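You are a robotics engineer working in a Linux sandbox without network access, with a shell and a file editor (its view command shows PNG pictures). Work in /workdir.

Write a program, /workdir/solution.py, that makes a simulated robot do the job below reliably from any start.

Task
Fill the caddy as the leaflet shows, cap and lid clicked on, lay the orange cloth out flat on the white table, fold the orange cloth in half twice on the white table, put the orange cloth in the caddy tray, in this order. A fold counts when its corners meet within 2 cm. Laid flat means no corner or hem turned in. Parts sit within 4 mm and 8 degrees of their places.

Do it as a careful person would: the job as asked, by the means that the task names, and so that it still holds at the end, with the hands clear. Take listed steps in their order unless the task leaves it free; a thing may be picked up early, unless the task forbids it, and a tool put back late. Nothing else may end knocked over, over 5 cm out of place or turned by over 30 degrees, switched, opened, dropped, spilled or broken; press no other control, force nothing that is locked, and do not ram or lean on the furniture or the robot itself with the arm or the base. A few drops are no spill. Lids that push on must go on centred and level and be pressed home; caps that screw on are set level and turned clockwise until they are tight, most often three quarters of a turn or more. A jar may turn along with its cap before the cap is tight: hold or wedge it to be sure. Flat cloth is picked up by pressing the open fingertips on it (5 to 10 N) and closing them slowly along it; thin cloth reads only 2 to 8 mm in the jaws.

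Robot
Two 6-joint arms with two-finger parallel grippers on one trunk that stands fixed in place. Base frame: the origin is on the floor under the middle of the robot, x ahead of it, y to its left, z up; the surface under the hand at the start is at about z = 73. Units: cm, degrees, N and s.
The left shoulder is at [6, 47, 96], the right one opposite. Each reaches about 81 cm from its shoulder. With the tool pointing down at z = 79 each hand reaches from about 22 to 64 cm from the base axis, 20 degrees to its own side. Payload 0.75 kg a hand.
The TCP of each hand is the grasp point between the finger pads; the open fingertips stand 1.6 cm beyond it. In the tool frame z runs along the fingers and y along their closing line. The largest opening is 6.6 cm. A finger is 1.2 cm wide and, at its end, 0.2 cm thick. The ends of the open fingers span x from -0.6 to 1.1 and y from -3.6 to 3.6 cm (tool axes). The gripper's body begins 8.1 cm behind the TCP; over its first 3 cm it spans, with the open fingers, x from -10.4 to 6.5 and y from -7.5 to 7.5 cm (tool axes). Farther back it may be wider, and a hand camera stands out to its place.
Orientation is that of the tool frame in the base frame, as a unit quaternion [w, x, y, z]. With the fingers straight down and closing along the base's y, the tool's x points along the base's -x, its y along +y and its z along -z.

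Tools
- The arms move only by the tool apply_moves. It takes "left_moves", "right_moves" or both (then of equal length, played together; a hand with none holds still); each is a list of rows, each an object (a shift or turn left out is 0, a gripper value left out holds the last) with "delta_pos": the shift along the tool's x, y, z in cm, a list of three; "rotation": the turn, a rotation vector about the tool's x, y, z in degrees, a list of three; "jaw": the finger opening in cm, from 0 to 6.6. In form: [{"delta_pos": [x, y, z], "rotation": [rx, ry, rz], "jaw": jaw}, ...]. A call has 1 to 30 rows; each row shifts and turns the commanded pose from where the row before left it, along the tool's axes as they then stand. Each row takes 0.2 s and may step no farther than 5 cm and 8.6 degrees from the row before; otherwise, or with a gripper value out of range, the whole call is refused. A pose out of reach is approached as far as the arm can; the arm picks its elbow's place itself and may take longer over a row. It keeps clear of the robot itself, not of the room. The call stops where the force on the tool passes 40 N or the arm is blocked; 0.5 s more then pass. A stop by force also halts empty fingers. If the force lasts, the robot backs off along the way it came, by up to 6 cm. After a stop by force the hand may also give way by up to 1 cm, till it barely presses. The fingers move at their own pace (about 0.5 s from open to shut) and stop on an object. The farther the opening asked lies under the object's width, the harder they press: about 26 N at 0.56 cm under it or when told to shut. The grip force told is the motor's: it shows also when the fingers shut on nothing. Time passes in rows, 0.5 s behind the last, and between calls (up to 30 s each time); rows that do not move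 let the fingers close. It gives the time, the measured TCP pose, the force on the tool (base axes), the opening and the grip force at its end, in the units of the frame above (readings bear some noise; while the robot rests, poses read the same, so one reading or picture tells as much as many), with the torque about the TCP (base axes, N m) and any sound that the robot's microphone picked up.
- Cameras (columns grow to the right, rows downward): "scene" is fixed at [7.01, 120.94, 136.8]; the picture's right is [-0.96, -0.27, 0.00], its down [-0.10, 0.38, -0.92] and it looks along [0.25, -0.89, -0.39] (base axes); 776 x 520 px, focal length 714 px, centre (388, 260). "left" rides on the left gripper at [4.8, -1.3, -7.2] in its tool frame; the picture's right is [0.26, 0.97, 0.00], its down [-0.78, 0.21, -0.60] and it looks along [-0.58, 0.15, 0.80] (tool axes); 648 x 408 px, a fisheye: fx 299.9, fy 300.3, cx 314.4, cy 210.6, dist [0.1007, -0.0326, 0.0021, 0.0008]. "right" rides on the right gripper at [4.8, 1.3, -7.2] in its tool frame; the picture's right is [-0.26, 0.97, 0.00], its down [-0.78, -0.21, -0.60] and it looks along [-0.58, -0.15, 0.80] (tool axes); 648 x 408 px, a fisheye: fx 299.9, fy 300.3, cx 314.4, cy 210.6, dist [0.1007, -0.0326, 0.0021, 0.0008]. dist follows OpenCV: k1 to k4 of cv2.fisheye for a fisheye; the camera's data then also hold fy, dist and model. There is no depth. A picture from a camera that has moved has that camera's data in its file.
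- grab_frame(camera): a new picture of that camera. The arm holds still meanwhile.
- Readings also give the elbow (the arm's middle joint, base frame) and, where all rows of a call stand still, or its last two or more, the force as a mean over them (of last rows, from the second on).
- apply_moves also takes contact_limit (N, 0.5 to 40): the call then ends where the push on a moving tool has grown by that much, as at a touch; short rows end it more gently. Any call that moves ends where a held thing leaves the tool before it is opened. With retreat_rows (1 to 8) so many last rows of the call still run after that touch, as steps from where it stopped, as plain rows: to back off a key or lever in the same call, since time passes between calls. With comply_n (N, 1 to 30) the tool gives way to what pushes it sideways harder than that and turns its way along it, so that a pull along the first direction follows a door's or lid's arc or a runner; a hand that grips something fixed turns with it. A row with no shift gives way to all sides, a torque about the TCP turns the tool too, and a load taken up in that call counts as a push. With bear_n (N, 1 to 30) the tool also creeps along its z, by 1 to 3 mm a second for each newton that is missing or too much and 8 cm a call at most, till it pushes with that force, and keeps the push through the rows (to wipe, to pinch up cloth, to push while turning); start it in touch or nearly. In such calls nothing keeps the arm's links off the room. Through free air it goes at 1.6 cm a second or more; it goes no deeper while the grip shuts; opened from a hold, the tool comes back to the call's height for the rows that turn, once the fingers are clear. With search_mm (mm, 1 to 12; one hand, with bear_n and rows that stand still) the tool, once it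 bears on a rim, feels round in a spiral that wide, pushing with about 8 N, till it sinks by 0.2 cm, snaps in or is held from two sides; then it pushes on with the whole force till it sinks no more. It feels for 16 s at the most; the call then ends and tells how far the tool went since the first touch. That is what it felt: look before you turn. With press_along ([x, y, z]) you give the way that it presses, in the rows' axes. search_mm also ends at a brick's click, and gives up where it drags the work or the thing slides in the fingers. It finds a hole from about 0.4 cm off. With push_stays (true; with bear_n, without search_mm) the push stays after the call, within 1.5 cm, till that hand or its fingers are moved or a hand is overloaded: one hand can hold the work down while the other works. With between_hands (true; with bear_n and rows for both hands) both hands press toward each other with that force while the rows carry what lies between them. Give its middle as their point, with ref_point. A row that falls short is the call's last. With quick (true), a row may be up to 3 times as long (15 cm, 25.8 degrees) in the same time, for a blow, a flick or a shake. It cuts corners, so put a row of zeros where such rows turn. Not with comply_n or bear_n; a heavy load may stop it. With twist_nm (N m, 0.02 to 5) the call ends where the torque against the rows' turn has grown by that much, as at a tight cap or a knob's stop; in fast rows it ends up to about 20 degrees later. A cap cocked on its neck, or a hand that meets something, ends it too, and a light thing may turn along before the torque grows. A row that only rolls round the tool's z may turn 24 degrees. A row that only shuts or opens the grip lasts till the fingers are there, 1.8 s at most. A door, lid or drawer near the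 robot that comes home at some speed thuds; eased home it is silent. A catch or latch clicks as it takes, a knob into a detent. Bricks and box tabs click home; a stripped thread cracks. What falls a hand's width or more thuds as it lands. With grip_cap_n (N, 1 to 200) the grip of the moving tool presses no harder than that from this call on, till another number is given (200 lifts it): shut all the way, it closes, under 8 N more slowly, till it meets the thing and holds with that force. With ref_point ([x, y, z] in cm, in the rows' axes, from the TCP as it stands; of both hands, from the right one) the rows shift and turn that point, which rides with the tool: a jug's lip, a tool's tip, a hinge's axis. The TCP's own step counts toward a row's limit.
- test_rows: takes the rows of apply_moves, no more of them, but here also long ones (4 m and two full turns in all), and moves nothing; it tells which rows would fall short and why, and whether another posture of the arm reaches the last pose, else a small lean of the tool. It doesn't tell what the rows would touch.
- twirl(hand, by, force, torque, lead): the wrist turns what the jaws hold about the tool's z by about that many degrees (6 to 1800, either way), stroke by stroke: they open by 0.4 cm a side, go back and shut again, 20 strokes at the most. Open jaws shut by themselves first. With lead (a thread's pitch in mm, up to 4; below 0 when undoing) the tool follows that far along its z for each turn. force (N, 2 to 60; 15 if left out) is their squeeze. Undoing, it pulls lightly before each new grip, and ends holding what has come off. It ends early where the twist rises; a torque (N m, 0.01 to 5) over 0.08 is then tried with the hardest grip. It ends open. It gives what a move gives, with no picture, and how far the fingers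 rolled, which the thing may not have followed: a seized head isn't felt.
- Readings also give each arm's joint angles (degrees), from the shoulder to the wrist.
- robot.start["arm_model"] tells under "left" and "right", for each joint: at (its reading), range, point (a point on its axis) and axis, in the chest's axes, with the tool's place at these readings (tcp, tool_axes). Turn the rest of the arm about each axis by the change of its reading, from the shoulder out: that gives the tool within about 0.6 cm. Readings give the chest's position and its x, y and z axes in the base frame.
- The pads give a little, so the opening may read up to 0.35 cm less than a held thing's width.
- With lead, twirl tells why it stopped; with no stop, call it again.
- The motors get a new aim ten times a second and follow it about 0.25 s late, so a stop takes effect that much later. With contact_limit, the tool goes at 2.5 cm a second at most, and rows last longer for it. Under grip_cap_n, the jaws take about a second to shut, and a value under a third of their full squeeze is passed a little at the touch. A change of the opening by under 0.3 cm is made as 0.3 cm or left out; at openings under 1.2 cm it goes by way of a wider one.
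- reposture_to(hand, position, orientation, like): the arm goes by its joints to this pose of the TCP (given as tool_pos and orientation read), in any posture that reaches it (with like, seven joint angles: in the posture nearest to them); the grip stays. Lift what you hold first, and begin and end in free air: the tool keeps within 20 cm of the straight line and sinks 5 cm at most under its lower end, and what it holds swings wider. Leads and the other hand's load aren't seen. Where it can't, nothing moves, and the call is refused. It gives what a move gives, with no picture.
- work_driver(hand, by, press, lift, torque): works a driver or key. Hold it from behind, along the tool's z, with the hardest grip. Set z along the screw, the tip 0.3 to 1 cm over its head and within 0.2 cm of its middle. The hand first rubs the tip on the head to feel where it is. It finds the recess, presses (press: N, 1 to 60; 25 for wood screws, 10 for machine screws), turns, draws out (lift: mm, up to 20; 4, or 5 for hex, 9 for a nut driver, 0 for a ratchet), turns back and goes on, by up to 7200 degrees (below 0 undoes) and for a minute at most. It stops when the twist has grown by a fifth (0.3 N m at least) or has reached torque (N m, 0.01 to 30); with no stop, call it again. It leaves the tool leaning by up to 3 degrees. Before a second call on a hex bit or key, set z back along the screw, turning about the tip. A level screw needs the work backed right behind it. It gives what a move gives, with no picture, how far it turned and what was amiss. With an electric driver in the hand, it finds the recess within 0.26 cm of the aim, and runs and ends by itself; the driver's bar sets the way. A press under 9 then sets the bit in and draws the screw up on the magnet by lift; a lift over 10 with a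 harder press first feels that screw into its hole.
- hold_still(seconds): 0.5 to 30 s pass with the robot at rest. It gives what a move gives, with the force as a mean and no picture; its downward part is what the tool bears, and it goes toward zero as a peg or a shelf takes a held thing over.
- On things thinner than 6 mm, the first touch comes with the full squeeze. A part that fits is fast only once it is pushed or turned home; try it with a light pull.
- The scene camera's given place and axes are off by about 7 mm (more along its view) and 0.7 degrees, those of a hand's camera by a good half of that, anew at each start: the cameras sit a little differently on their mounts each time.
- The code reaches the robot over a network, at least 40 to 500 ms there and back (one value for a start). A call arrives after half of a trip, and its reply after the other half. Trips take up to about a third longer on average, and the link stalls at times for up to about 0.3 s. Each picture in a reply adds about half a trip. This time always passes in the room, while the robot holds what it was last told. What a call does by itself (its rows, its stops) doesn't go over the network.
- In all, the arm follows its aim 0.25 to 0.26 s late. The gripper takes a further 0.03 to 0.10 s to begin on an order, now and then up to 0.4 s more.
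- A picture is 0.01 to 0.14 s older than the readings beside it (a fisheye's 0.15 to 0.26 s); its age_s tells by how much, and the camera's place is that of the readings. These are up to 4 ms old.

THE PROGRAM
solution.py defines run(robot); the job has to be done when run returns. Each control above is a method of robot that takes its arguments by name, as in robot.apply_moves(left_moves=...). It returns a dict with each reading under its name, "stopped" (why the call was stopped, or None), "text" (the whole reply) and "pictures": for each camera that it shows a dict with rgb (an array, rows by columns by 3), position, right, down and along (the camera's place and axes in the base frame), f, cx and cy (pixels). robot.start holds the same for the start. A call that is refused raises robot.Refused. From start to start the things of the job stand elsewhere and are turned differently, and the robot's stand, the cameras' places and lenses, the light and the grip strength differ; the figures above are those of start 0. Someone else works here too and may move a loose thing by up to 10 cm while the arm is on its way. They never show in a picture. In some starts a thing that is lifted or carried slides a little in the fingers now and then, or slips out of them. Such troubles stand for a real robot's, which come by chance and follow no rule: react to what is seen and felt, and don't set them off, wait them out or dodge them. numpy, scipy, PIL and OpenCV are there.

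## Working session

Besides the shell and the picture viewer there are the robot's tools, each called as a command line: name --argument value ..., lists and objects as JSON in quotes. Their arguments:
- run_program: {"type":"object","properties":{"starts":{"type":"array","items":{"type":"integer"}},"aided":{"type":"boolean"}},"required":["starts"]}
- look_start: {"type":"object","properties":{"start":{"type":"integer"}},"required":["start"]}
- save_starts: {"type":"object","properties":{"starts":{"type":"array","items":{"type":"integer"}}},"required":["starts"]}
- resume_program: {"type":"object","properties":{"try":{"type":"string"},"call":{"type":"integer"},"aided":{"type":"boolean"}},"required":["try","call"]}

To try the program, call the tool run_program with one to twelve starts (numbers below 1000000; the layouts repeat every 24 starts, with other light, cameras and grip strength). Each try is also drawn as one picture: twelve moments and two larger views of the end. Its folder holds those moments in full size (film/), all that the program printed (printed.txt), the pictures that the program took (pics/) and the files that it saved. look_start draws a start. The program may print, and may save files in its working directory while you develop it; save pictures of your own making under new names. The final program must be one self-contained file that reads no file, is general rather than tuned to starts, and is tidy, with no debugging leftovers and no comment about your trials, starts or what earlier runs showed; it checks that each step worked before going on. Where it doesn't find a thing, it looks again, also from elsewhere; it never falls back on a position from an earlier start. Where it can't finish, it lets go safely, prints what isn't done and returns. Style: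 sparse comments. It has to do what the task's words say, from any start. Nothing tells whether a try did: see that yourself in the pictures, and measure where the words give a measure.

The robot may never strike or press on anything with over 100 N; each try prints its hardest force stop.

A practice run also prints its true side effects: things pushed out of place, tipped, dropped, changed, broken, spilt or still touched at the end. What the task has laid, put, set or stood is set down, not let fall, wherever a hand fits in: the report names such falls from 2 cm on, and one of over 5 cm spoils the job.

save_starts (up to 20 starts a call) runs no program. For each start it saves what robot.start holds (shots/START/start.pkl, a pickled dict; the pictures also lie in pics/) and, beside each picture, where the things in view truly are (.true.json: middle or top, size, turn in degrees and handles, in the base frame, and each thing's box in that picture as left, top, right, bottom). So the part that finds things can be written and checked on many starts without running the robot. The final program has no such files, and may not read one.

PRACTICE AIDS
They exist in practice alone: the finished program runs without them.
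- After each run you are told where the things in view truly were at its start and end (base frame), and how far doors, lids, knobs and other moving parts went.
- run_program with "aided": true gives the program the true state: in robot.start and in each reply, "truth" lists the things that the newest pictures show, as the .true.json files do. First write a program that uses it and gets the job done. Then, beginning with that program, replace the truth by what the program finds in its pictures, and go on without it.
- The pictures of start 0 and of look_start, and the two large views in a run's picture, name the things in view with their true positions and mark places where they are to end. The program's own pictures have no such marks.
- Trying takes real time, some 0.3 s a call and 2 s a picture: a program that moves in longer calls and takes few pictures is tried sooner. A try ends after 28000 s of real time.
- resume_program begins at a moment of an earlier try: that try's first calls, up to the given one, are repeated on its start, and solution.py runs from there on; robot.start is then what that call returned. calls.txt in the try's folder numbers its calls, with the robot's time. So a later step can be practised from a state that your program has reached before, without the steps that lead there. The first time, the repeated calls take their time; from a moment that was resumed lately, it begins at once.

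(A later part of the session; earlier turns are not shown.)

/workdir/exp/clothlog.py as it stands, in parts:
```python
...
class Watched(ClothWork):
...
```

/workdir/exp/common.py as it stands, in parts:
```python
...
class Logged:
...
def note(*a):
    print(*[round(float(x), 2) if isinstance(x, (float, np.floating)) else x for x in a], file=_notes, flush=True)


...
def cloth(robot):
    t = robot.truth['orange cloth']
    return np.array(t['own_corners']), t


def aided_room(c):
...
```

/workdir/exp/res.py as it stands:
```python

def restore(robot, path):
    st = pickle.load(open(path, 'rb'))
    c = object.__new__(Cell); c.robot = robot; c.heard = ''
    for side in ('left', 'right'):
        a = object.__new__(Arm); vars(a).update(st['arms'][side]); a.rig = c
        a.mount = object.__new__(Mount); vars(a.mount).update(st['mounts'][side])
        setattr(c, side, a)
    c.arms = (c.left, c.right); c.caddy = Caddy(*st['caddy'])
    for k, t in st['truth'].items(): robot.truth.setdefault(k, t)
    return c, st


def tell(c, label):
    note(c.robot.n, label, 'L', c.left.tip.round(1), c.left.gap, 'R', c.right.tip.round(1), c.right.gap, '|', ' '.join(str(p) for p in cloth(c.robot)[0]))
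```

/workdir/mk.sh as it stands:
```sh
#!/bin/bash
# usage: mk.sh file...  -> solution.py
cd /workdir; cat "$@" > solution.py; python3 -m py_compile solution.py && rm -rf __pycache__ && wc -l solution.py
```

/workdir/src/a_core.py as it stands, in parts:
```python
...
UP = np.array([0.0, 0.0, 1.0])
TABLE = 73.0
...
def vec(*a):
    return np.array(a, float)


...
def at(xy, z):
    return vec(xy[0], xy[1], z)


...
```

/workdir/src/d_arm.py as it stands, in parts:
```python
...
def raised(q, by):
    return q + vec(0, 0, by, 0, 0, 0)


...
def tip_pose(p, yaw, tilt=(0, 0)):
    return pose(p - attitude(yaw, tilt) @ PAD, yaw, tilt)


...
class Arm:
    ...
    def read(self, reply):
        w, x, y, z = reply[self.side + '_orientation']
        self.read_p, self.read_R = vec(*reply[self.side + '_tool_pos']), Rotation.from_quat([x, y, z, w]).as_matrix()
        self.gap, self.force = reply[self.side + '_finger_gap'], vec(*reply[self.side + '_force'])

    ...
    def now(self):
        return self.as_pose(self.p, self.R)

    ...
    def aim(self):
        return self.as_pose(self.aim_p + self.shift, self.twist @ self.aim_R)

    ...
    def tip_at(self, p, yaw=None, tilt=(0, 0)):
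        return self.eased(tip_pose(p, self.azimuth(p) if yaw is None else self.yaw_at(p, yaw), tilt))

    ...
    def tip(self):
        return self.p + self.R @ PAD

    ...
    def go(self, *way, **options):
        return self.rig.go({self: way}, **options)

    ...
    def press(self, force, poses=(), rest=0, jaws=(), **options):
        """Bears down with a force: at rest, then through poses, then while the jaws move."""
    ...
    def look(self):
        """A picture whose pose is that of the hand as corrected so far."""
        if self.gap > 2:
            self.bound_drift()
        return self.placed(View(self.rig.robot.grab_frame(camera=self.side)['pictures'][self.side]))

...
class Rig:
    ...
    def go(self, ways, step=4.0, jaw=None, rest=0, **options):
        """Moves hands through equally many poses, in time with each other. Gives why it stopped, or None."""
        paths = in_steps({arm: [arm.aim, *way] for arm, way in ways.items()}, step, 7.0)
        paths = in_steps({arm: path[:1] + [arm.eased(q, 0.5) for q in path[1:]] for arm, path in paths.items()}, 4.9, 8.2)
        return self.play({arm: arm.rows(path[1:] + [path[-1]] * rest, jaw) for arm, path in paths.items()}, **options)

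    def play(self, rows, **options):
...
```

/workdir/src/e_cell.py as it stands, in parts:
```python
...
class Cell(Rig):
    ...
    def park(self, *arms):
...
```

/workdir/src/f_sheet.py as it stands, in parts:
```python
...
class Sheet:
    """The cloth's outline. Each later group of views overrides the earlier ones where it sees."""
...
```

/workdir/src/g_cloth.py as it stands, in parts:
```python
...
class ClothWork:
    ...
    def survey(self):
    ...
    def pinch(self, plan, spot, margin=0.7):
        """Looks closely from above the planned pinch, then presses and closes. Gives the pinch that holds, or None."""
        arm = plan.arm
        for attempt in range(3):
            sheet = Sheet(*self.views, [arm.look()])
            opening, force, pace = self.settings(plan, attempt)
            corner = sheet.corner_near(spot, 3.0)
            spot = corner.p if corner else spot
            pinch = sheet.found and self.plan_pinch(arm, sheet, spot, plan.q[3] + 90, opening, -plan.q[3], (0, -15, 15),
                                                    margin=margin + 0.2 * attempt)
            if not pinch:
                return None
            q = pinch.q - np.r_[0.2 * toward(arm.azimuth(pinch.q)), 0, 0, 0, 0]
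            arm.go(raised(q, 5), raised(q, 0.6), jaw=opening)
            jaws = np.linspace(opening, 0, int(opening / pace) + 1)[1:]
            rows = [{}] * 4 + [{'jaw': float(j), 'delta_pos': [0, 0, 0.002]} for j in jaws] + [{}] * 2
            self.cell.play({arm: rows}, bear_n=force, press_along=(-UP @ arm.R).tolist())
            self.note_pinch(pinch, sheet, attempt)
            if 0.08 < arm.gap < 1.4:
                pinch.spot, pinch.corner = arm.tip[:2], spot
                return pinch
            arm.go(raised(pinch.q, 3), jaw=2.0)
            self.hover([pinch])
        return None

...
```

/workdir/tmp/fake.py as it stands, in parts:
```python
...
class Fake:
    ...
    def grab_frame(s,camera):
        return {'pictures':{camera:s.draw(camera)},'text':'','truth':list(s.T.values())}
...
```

```bash
cd /workdir; python3 - <<'E'
s=open('src/g_cloth.py').read()
s=s.replace('''            jaws = np.linspace(opening, 0, int(opening / pace) + 1)[1:]
            rows = [{}] * 4 + [{'jaw': float(j), 'delta_pos': [0, 0, 0.002]} for j in jaws] + [{}] * 2
            self.cell.play({arm: rows}, bear_n=force, press_along=(-UP @ arm.R).tolist())
''','''            arm.press(force, rest=4, jaws=np.r_[np.linspace(opening, 0, int(opening / pace) + 1)[1:], 0, 0])
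''')
open('src/g_cloth.py','w').write(s)
E
cat > exp/scoop.py <<'E'

def scoop_pose(p, way, yaw, lean, opening):
    rad = math.radians(lean)
    return tip_pose(at(p, TABLE) + opening / 2 * at(math.cos(rad) * way, math.sin(rad)), yaw, lean * way)


def lower_tip(arm):
    return min((arm.tip + s * arm.gap / 2 * arm.R[:, 1] for s in (-1, 1)), key=lambda p: p[2])


def scoop(c, arm, p, way, yaw, lean=25, depth=0.8, opening=3.5, sink=1.0, pics=True):
    q = scoop_pose(p - 1.6 * way, way, yaw, lean, opening)
    arm.go(raised(q, max(8, min(14, arm.aim[2] - q[2]))), raised(q, 4), raised(q, 0.8), jaw=opening, step=4.8)
    arm.press(5, rest=6)
    finger = lower_tip(arm)
    sheet = Sheet([arm.look()], level=finger[2] + 0.15)
    s = np.arange(0, 6, 0.1); inside = sheet.depth(finger[:2] + s[:, None] * way) > 0
    far = s[inside.argmax()] if inside.any() else 1.6
    lag = (arm.aim - arm.now)[:2] @ way
    arm.go(arm.aim + np.r_[(far + depth + 0.7 - lag) * way, 0.15, 0, 0, 0], step=0.5, rest=1)
    if pics: arm.look()
    tell(c, 'SCOOP %s lean %d op %.1f z %.2f far %.1f slid %.1f dz %.2f F %s' % (arm.side[0], lean, opening, finger[2], far, (lower_tip(arm) - finger)[:2] @ way, (lower_tip(arm) - finger)[2], arm.force.round()))
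    n = int(opening / 0.6) + 1; drop = sink * opening / 2 * math.sin(math.radians(lean))
    rows = arm.rows([raised(arm.aim, -drop * (k + 1) / n) for k in range(n)] + [raised(arm.aim, -drop)] * 2)
    c.play({arm: [dict(r, jaw=float(max(0, opening * (1 - (k + 1) / n)))) for k, r in enumerate(rows)]})
    if pics: arm.look()
    tell(c, '   shut')
    return arm.now


def unscoop(c, ways):
    c.go({arm: [arm.aim] for arm in ways}, jaw=1.3, rest=1)
    c.go({arm: [arm.aim + np.r_[-2.5 * way, 0.3, 0, 0, 0], arm.aim + np.r_[-3.5 * way, 3, 0, 0, 0], arm.aim + np.r_[-3.5 * way, 8, 0, 0, 0]] for arm, way in ways.items()}, step=1.5)
E
cat > exp/f4.py <<'E'

def flat_tests(robot):
    c, st = restore(robot, '/workdir/runs/010_start3/state068.pkl')
    aided_room(c)
    w = Watched(c); vars(w).update(st['work'])
    L, R = c.arms
    tell(c, 'begin')
    for arm, x, lean, op, depth in ((L, 49, 25, 3.5, 0.8), (L, 43, 15, 4, 0), (R, 55, 25, 3.5, 0.8), (R, 49, 15, 4, 0), (R, 43, 25, 2.5, 0.8)):
        C = cloth(robot)[0]; a, b = (C[3], C[0]) if arm is L else (C[2], C[1])
        p = vec(x, np.interp(x, (a[0], b[0]), (a[1], b[1]))); way = vec(0, -arm.sign)
        q = scoop(c, arm, p, way, 0, lean, depth, op)
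        arm.go(raised(q, 4)); arm.look(); tell(c, '   lifted'); arm.go(raised(q, 0.2))
        unscoop(c, {arm: way}); arm.look(); tell(c, '   released')
    w.survey()
    for arm in (L, R):
        for k, roll in enumerate((-4, 4, -2, 2, 0)):
            q = tip_pose(vec(40 + 2.5 * k, arm.sign * (6 + 1.0 * (k % 2)), TABLE), 0, (0, roll))
            arm.go(raised(q, 8), raised(q, 4), raised(q, 0.6), jaw=4, step=4.8)
            arm.press(7, rest=4); z = arm.tip[2]; C0 = cloth(robot)[0]
            arm.press(7, jaws=np.r_[np.linspace(4, 0, 9)[1:], 0, 0]); C1 = cloth(robot)[0]
            note('PINCH', arm.side[0], 'roll', roll, 'read', arm.now[5], 'z', z, arm.tip[2], 'gap', arm.gap, 'left side', (C1 - C0)[[0, 3], 1], 'right side', (C1 - C0)[[1, 2], 1])
            arm.go(raised(arm.aim, 0.5)); c.play({arm: [{'jaw': float(j), 'delta_pos': [0, 0, 0.002]} for j in np.linspace(0.6, 4, 5)]})
            arm.go(raised(q, 8))
        c.park(arm)
    w.survey()


def strip_tests(robot):
    c, st = restore(robot, '/workdir/runs/011_start3/state048.pkl')
    aided_room(c)
    w = Watched(c); vars(w).update(st['work'])
    L, R = c.arms
    c.park(L)
    way = vec(0, 1)
    q = scoop(c, R, vec(42.5, -14.6), way, 0)
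    p0 = R.tip
    for s, z, lean, pic in ((1.5, 6, 25, 1), (4, 16, 15, 0), (3, 28, 0, 1), (-3, 28, 0, 0), (-3, 25, 0, 0), (0, 22.5, 0, 1), (4, 19.5, 0, 0), (9, 16, 10, 1), (11, 12.5, 20, 0), (8.5, 9, 25, 1), (4.5, 5.5, 25, 1)):
        R.go(R.tip_at(p0 + at(s * way, z), 0, lean * way), step=3); tell(c, 's %d z %d' % (s, z))
        if pic: R.look(); robot.grab_frame(camera='scene')
    C = cloth(robot)[0]; shift = (C[0] + C[3] - C[1] - C[2])[:2] / 2
    end = R.tip[:2] + shift
    R.go(R.tip_at(at(end + way, p0[2] + 2.5), 0, 25 * way), step=2); tell(c, 'near'); R.look()
    R.go(R.tip_at(at(end, p0[2] + 0.5), 0, 25 * way), step=2); tell(c, 'down'); R.look()
    unscoop(c, {R: way}); tell(c, 'released'); R.look()
    w.middle = end + 5 * way
    w.survey()


def run(robot):
    robot = Logged(robot)
    (flat_tests if robot.start['time'] < 200 else strip_tests)(robot)
E
./mk.sh src/*.py exp/common.py exp/clothlog.py exp/res.py exp/scoop.py exp/f4.py
```

```text
1487 solution.py
```

resume_program --try "011_start3" --call 114 --aided true

```text
start 3: the program ran to its end; ended at 274 s after 44 calls; force stops 0; side effects: care spray on the floor; care cap on the floor; picture: runs/015_start3/film.png
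truly, at the start (base frame, cm): screen spray middle [38.6, -0.6, 77.8], turned -166.0 degrees; dust brush middle [35.6, -30.5, 79.1], turned -90.0 degrees; putty tin middle [36.0, -37.6, 74.8], turned -133.0 degrees; spray cap middle [44.0, -13.2, 74.5], turned -169.0 degrees; putty lid middle [34.1, -23.5, 73.6], turned 7.0 degrees; orange cloth middle [55.2, -5.3, 75.1], its own corners [[46.6, -1.1, 73.1], [49.5, -5.8, 73.1], [62.3, -12.0, 73.1], [53.9, 0.9, 73.1]], 22% lying open; white table top [61.8, 23.0, 73.0], turned -90.0 degrees; caddy tray top [50.3, -30.0, 73.6], turned -90.0 degrees; brush stand middle [35.6, -30.5, 74.2], turned -90.0 degrees; cleaning caddy middle [53.2, -30.0, 74.8], turned -90.0 degrees
truly, at the end (base frame, cm): screen spray middle [24.8, -8.8, 1.6], turned 169.0 degrees; dust brush middle [35.6, -30.5, 79.1], turned -90.0 degrees; putty tin middle [36.0, -37.6, 74.8], turned -133.0 degrees; spray cap middle [31.6, -11.4, 1.5], turned 101.0 degrees; putty lid middle [34.1, -23.5, 73.6], turned 7.0 degrees; orange cloth middle [39.6, -12.6, 74.1], its own corners [[35.8, -9.5, 73.1], [38.3, -18.4, 73.5], [40.3, -10.8, 73.7], [38.3, -21.8, 73.8]], 25% lying open; white table top [61.8, 23.0, 73.0], turned -90.0 degrees; caddy tray top [50.3, -30.0, 73.6], turned -90.0 degrees; brush stand middle [35.6, -30.5, 74.2], turned -90.0 degrees; cleaning caddy middle [53.2, -30.0, 74.8], turned -90.0 degrees
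```

resume_program --try "010_start3" --call 67 --aided true

```text
start 3: the program ran to its end; ended at 421 s after 133 calls; force stops 0; side effects: care spray on the floor; care cap on the floor; picture: runs/016_start3/film.png
truly, at the start (base frame, cm): screen spray middle [38.6, -0.6, 77.8], turned -166.0 degrees; dust brush middle [35.6, -30.5, 79.1], turned -90.0 degrees; putty tin middle [36.0, -37.6, 74.8], turned -133.0 degrees; spray cap middle [44.0, -13.2, 74.5], turned -169.0 degrees; putty lid middle [34.1, -23.5, 73.6], turned 7.0 degrees; orange cloth middle [55.2, -5.3, 75.1], its own corners [[46.6, -1.1, 73.1], [49.5, -5.8, 73.1], [62.3, -12.0, 73.1], [53.9, 0.9, 73.1]], 22% lying open; white table top [61.8, 23.0, 73.0], turned -90.0 degrees; caddy tray top [50.3, -30.0, 73.6], turned -90.0 degrees; brush stand middle [35.6, -30.5, 74.2], turned -90.0 degrees; cleaning caddy middle [53.2, -30.0, 74.8], turned -90.0 degrees
truly, at the end (base frame, cm): screen spray middle [24.8, -8.8, 1.6], turned 169.0 degrees; dust brush middle [35.6, -30.5, 79.1], turned -90.0 degrees; putty tin middle [36.0, -37.6, 74.8], turned -133.0 degrees; spray cap middle [31.6, -11.4, 1.5], turned 101.0 degrees; putty lid middle [34.1, -23.5, 73.6], turned 7.0 degrees; orange cloth middle [47.5, -1.7, 73.3], its own corners [[61.7, 10.9, 73.1], [58.6, -15.1, 73.1], [35.1, -15.3, 73.3], [35.2, 11.4, 73.7]], 88% lying open; white table top [61.8, 23.0, 73.0], turned -90.0 degrees; caddy tray top [50.3, -30.0, 73.6], turned -90.0 degrees; brush stand middle [35.6, -30.5, 74.2], turned -90.0 degrees; cleaning caddy middle [53.2, -30.0, 74.8], turned -90.0 degrees
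```

```bash
cd /workdir; for d in $(ls -d runs/* | tail -2); do echo $d; cat $d/notes.txt | sed 's/  */ /g; s/L \[30\.[0-9] 44[^]]*\] 6\.[0-9]* //'; done
```

```text
runs/015_start3
6 SCOOP r lean 25 op 3.5 z 72.95 far 1.7 slid 1.4 dz 0.04 F [ -6. -11. 12.] R [ 42.9 -13.6 73.7] 3.54 | [35.3 12.4 73.6] [ 36.2 -14.9 73.1] [ 36.7 -14.2 73.3] [35.7 10.1 73.3]
8 shut R [ 42.6 -12.4 73.1] 0.2 | [35.3 12.4 73.5] [ 36.3 -14.3 73.1] [ 36.4 -13.2 73.5] [35.7 10.1 73.3]
9 s 1 z 6 R [ 41.8 -11. 77.6] 0.17 | [35.4 12.5 73.6] [ 35.5 -14.1 73.1] [ 36.9 -13.5 75.6] [35.8 10.2 73.3]
12 s 4 z 16 R [42.1 -8.4 87.4] 0.17 | [35.4 12.6 73.6] [ 35.2 -14.2 73.1] [ 39.3 -11.9 84.5] [35.7 10. 73.2]
13 s 3 z 28 R [ 42.6 -8.8 100.7] 0.17 | [36.5 -3.8 73.7] [36.8 -9.5 83. ] [ 41.8 -13.7 99.4] [ 38.1 -12. 74.4]
16 s -3 z 28 R [ 42.7 -14.3 99.9] 0.17 | [36.2 -6.4 73.1] [ 37.1 -23.8 83.2] [ 43.9 -18.4 98.7] [ 40. -18.6 73.6]
17 s -3 z 25 R [ 42.5 -14.5 96.9] 0.17 | [36.2 -6.6 73.1] [ 36.7 -18.8 78.4] [ 43.5 -18.3 95.1] [ 38.8 -18.8 73.1]
18 s 0 z 22 R [ 42.4 -12. 95.2] 0.17 | [36.2 -6.6 73.1] [ 37.5 -15.7 76.3] [ 43.7 -15.7 93.5] [ 38.5 -18.9 73.6]
21 s 4 z 19 R [42.5 -8. 92.2] 0.15 | [36.2 -6.6 73.1] [ 38.5 -13.8 73.7] [ 44.7 -10.7 90.2] [ 38.3 -19. 73.9]
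22 s 9 z 16 R [42.7 -3. 88.9] 0.15 | [36.2 -6.5 73.1] [ 38.4 -14.4 73.5] [44.6 -6.4 86.8] [ 38.3 -19. 73.7]
25 s 11 z 12 R [42.1 -0.8 84.5] 0.15 | [36.2 -6.5 73.1] [ 38.4 -15.1 73.5] [43.7 -4.3 82.1] [ 38.3 -19. 73.8]
26 s 8 z 9 R [42.1 -3.5 80.4] 0.15 | [36.2 -6.5 73.1] [ 38.5 -15.3 73.7] [41.8 -6.4 76.9] [ 38.3 -19. 73.7]
29 s 4 z 5 R [41.9 -7.5 77.2] 0.15 | [36.2 -6.5 73.1] [ 38.5 -15.4 73.6] [40.8 -7.6 74. ] [ 38.3 -19. 73.7]
32 near R [39.3 -7.7 74.8] 0.15 | [36.2 -6.5 73. ] [ 38.4 -15.3 73.5] [40.6 -7.6 73.9] [ 38.3 -19. 73.7]
34 down R [39.1 -7.9 73.8] 0.15 | [36.2 -6.6 73. ] [ 38.3 -15.4 73.5] [40.7 -7.6 73.8] [ 38.2 -19. 73.7]
37 released R [ 38.7 -11.8 80.2] 1.26 | [35.8 -9.5 73.1] [ 38.3 -18.4 73.5] [ 40.3 -10.8 73.7] [ 38.3 -21.8 73.8]
44 SURVEY 1 area 0.25 open 0.25 [ 35.8 -9.5 73.1 38.3 -18.4 73.5 40.3 -10.8 73.7 38.3 -21.8 73.8] flat False stray 3.89
runs/016_start3
0 begin L [ 42.1 20.8 111.9] 6.56 R [ 43.4 -20.5 110.7] 6.58 | [61.8 13.8 73.1] [ 62.5 -13. 73.1] [ 37. -14.8 73.7] [35.6 11.7 73.7]
5 SCOOP l lean 25 op 3.5 z 72.55 far 1.8 slid 1.7 dz 0.05 F [-5. 9. 10.] L [49.8 11.2 73.3] 3.49 R [ 43.4 -20.5 111. ] 6.58 | [61.8 13.8 73.1] [ 62.5 -13. 73.1] [ 37. -14.8 73.7] [35.6 11.7 73.7]
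7 shut L [49. 10.1 72.5] 0.19 R [ 43.4 -20.6 111. ] 6.58 | [60.5 14.3 73.3] [ 62.5 -13. 73.1] [ 36.9 -15.1 73.7] [35.7 11.4 73.7]
9 lifted L [48.3 9.8 74.7] 0.19 R [ 43.4 -20.6 111. ] 6.58 | [59.8 14.4 73.1] [ 62.6 -12.8 73.1] [ 36.9 -15.4 73.7] [35.1 10.9 73.7]
13 released L [47.9 13.1 79. ] 1.29 R [ 43.4 -20.6 111.2] 6.58 | [60. 14.3 73.1] [ 62.6 -12.8 73.1] [ 36.9 -15.4 73.7] [35.2 10.9 73.7]
18 SCOOP l lean 15 op 4.0 z 72.87 far 1.9 slid 2.0 dz 0.02 F [-6. 11. 12.] L [43.4 8.9 73.4] 4.05 R [ 43.4 -20.6 111.2] 6.58 | [60. 14.3 73.1] [ 62.6 -12.8 73.1] [ 36.9 -15.4 73.7] [35.2 10.9 73.7]
20 shut L [43.2 8.5 72.8] 0.19 R [ 43.4 -20.6 111.3] 6.58 | [60.1 14.3 73.1] [ 62.6 -12.8 73.1] [ 36.9 -15.4 73.7] [35.2 11. 73.5]
22 lifted L [42.1 8.3 75.1] 0.17 R [ 43.4 -20.6 111.3] 6.58 | [59.2 14.8 73.1] [ 62.7 -12.2 73.1] [ 36.9 -15.7 73.7] [35. 10.8 73.2]
26 released L [42. 11.5 79.4] 1.28 R [ 43.4 -20.6 111.3] 6.58 | [60. 14.7 73.1] [ 62.6 -12.1 73.1] [ 36.6 -15.1 73.9] [34.2 11.4 73.6]
31 SCOOP r lean 25 op 3.5 z 72.93 far 1.8 slid 1.3 dz 0.02 F [-8. -8. 10.] L [42.1 11.4 79.7] 1.28 R [ 55.4 -11.9 73.7] 3.5 | [60. 14.7 73.1] [ 62.6 -12.1 73.1] [ 36.6 -15.1 73.9] [34.2 11.4 73.6]
33 shut L [42.2 11.4 79.8] 1.28 R [ 54.7 -10.6 73. ] 0.0 | [60. 14.8 73.1] [ 61.8 -11.8 73.1] [ 36.7 -15.1 74. ] [34.2 11.4 73.6]
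35 lifted L [42.2 11.4 79.8] 1.28 R [ 53.7 -10.5 74.7] 0.0 | [60. 14.8 73.1] [ 62.1 -12. 73.1] [ 36.7 -15.1 73.9] [34.2 11.4 73.6]
39 released L [42.2 11.4 79.9] 1.28 R [ 53.3 -13.3 79. ] 1.29 | [61.2 12.4 73.1] [ 61.6 -14.6 73.1] [ 35.4 -15.4 73.7] [35. 11. 73.7]
44 SCOOP r lean 15 op 4.0 z 73.01 far 1.0 slid 0.9 dz -0.02 F [ -9. -11. 14.] L [42.3 11.4 80. ] 1.28 R [ 49.1 -12.9 73.5] 4.06 | [61.2 12.4 73.1] [ 61.6 -14.6 73.1] [ 35.4 -15.4 73.7] [35. 11. 73.7]
46 shut L [42.3 11.3 80.1] 1.28 R [ 49.1 -11.9 73. ] 0.15 | [61.1 12.5 73.1] [ 60.9 -14.5 73.1] [ 36.4 -15.6 73.7] [35. 11. 73.7]
48 lifted L [42.3 11.3 80.1] 1.28 R [ 47.9 -11.9 74.9] 0.15 | [61.2 12.4 73.1] [ 59.4 -14.9 73.1] [ 35.8 -15.2 73.7] [35. 11. 73.7]
52 released L [42.3 11.3 80.1] 1.28 R [ 47.8 -14.9 79.4] 1.26 | [61.2 12.4 73.1] [ 60.7 -14.5 73.1] [ 35.8 -15.3 73.5] [35. 11. 73.7]
57 SCOOP r lean 25 op 2.5 z 72.94 far 1.4 slid 1.8 dz 0.02 F [ -7. -15. 18.] L [42.4 11.4 80.2] 1.28 R [ 43.5 -12.9 73.5] 2.52 | [61.2 12.4 73.1] [ 60.7 -14.5 73.1] [ 35.9 -15.2 73.6] [35. 11. 73.7]
59 shut L [42.4 11.4 80.2] 1.28 R [ 43.3 -11.6 73.2] 0.29 | [61.2 12.4 73.1] [ 60.7 -14.5 73.1] [ 36.5 -15.1 73.7] [35. 11. 73.7]
61 lifted L [42.4 11.4 80.2] 1.28 R [ 42.4 -11.3 75.4] 0.19 | [61.2 12.3 73.1] [ 59.5 -15. 73.1] [ 36.3 -14.5 73.8] [35. 11. 73.7]
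65 released L [42.4 11.3 80.2] 1.28 R [ 42.1 -14.3 79.7] 1.29 | [61.2 12.3 73.1] [ 60. -14.9 73.1] [ 35.4 -14.8 73.4] [35. 11. 73.7]
68 SURVEY 1 area 0.89 open 0.90 [ 61.2 12.3 73.1 60. -14.9 73.1 35.4 -14.8 73.4 35. 11. 73.7] flat False stray 2.02
PINCH l roll -4 read -3.8 z 73.19 72.95 gap 0.0 left side [ 0. -2.2] right side [0. 0.]
PINCH l roll 4 read 4.0 z 73.0 72.96 gap 0.0 left side [0. 1.9] right side [0.2 1.1]
PINCH l roll -2 read -1.85 z 73.09 72.93 gap 0.17 left side [0.2 0.6] right side [0. 0.2]
PINCH l roll 2 read 1.82 z 72.99 72.95 gap 0.2 left side [0.3 0.6] right side [0.2 0.9]
PINCH l roll 0 read -0.34 z 73.03 72.93 gap 0.12 left side [0. 0.] right side [ 0. -0.3]
PINCH r roll -4 read -4.77 z 73.3 73.13 gap 0.0 left side [-0.3 -1.3] right side [-0.1 -1.9]
PINCH r roll 4 read 3.49 z 73.26 73.13 gap 0.0 left side [0. 0.] right side [0.2 1.2]
PINCH r roll -2 read -2.71 z 73.21 73.16 gap 0.12 left side [-0.6 0. ] right side [-0.7 -1.2]
PINCH r roll 2 read 1.42 z 73.17 73.13 gap 0.2 left side [0. 0.] right side [ 0.2 -0.1]
PINCH r roll 0 read 0.04 z 73.14 73.14 gap 0.22 left side [-1.3 -0.2] right side [ 0.8 -0.8]
133 SURVEY 2 area 0.86 open 0.88 [ 61.7 10.9 73.1 58.6 -15.1 73.1 35.1 -15.3 73.3 35.2 11.4 73.7] flat False stray 2.6
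```

```bash
cd /workdir; ls; ls src exp tmp | head -150; wc -l src/*.py
```

```text
exp
mk.sh
pics
runs
shots
solution.py
src
start0
tmp
exp:
c1.py
c2.py
c3.py
c4.py
c5.py
clothlog.py
common.py
e1.py
e2.py
f1.py
f2.py
f3.py
f4.py
res.py
scoop.py

src:
a_core.py
b_view.py
c_models.py
d_arm.py
e_cell.py
f_sheet.py
g_cloth.py

tmp:
a.png
a1.py
a2.py
a3.py
a4.py
a5.py
a6.py
a7.py
b.png
ba0.py
c1.pkl
c1.py
c2.py
cal.py
col.py
dev.py
f1.py
f2.py
f3.py
f4.py
fake.py
fing.py
geo.py
left_m.png
m.png
m1.png
m2.png
mont.py
mounts.pkl
ov.py
p1.py
p2.py
q1.py
q2.py
right_m.png
sh.py
sm.png
sm.py
sm1.png
summ.py
tim.py
vp.py
   75 src/a_core.py
  135 src/b_view.py
  316 src/c_models.py
  215 src/d_arm.py
   64 src/e_cell.py
  111 src/f_sheet.py
  339 src/g_cloth.py
 1255 total
```

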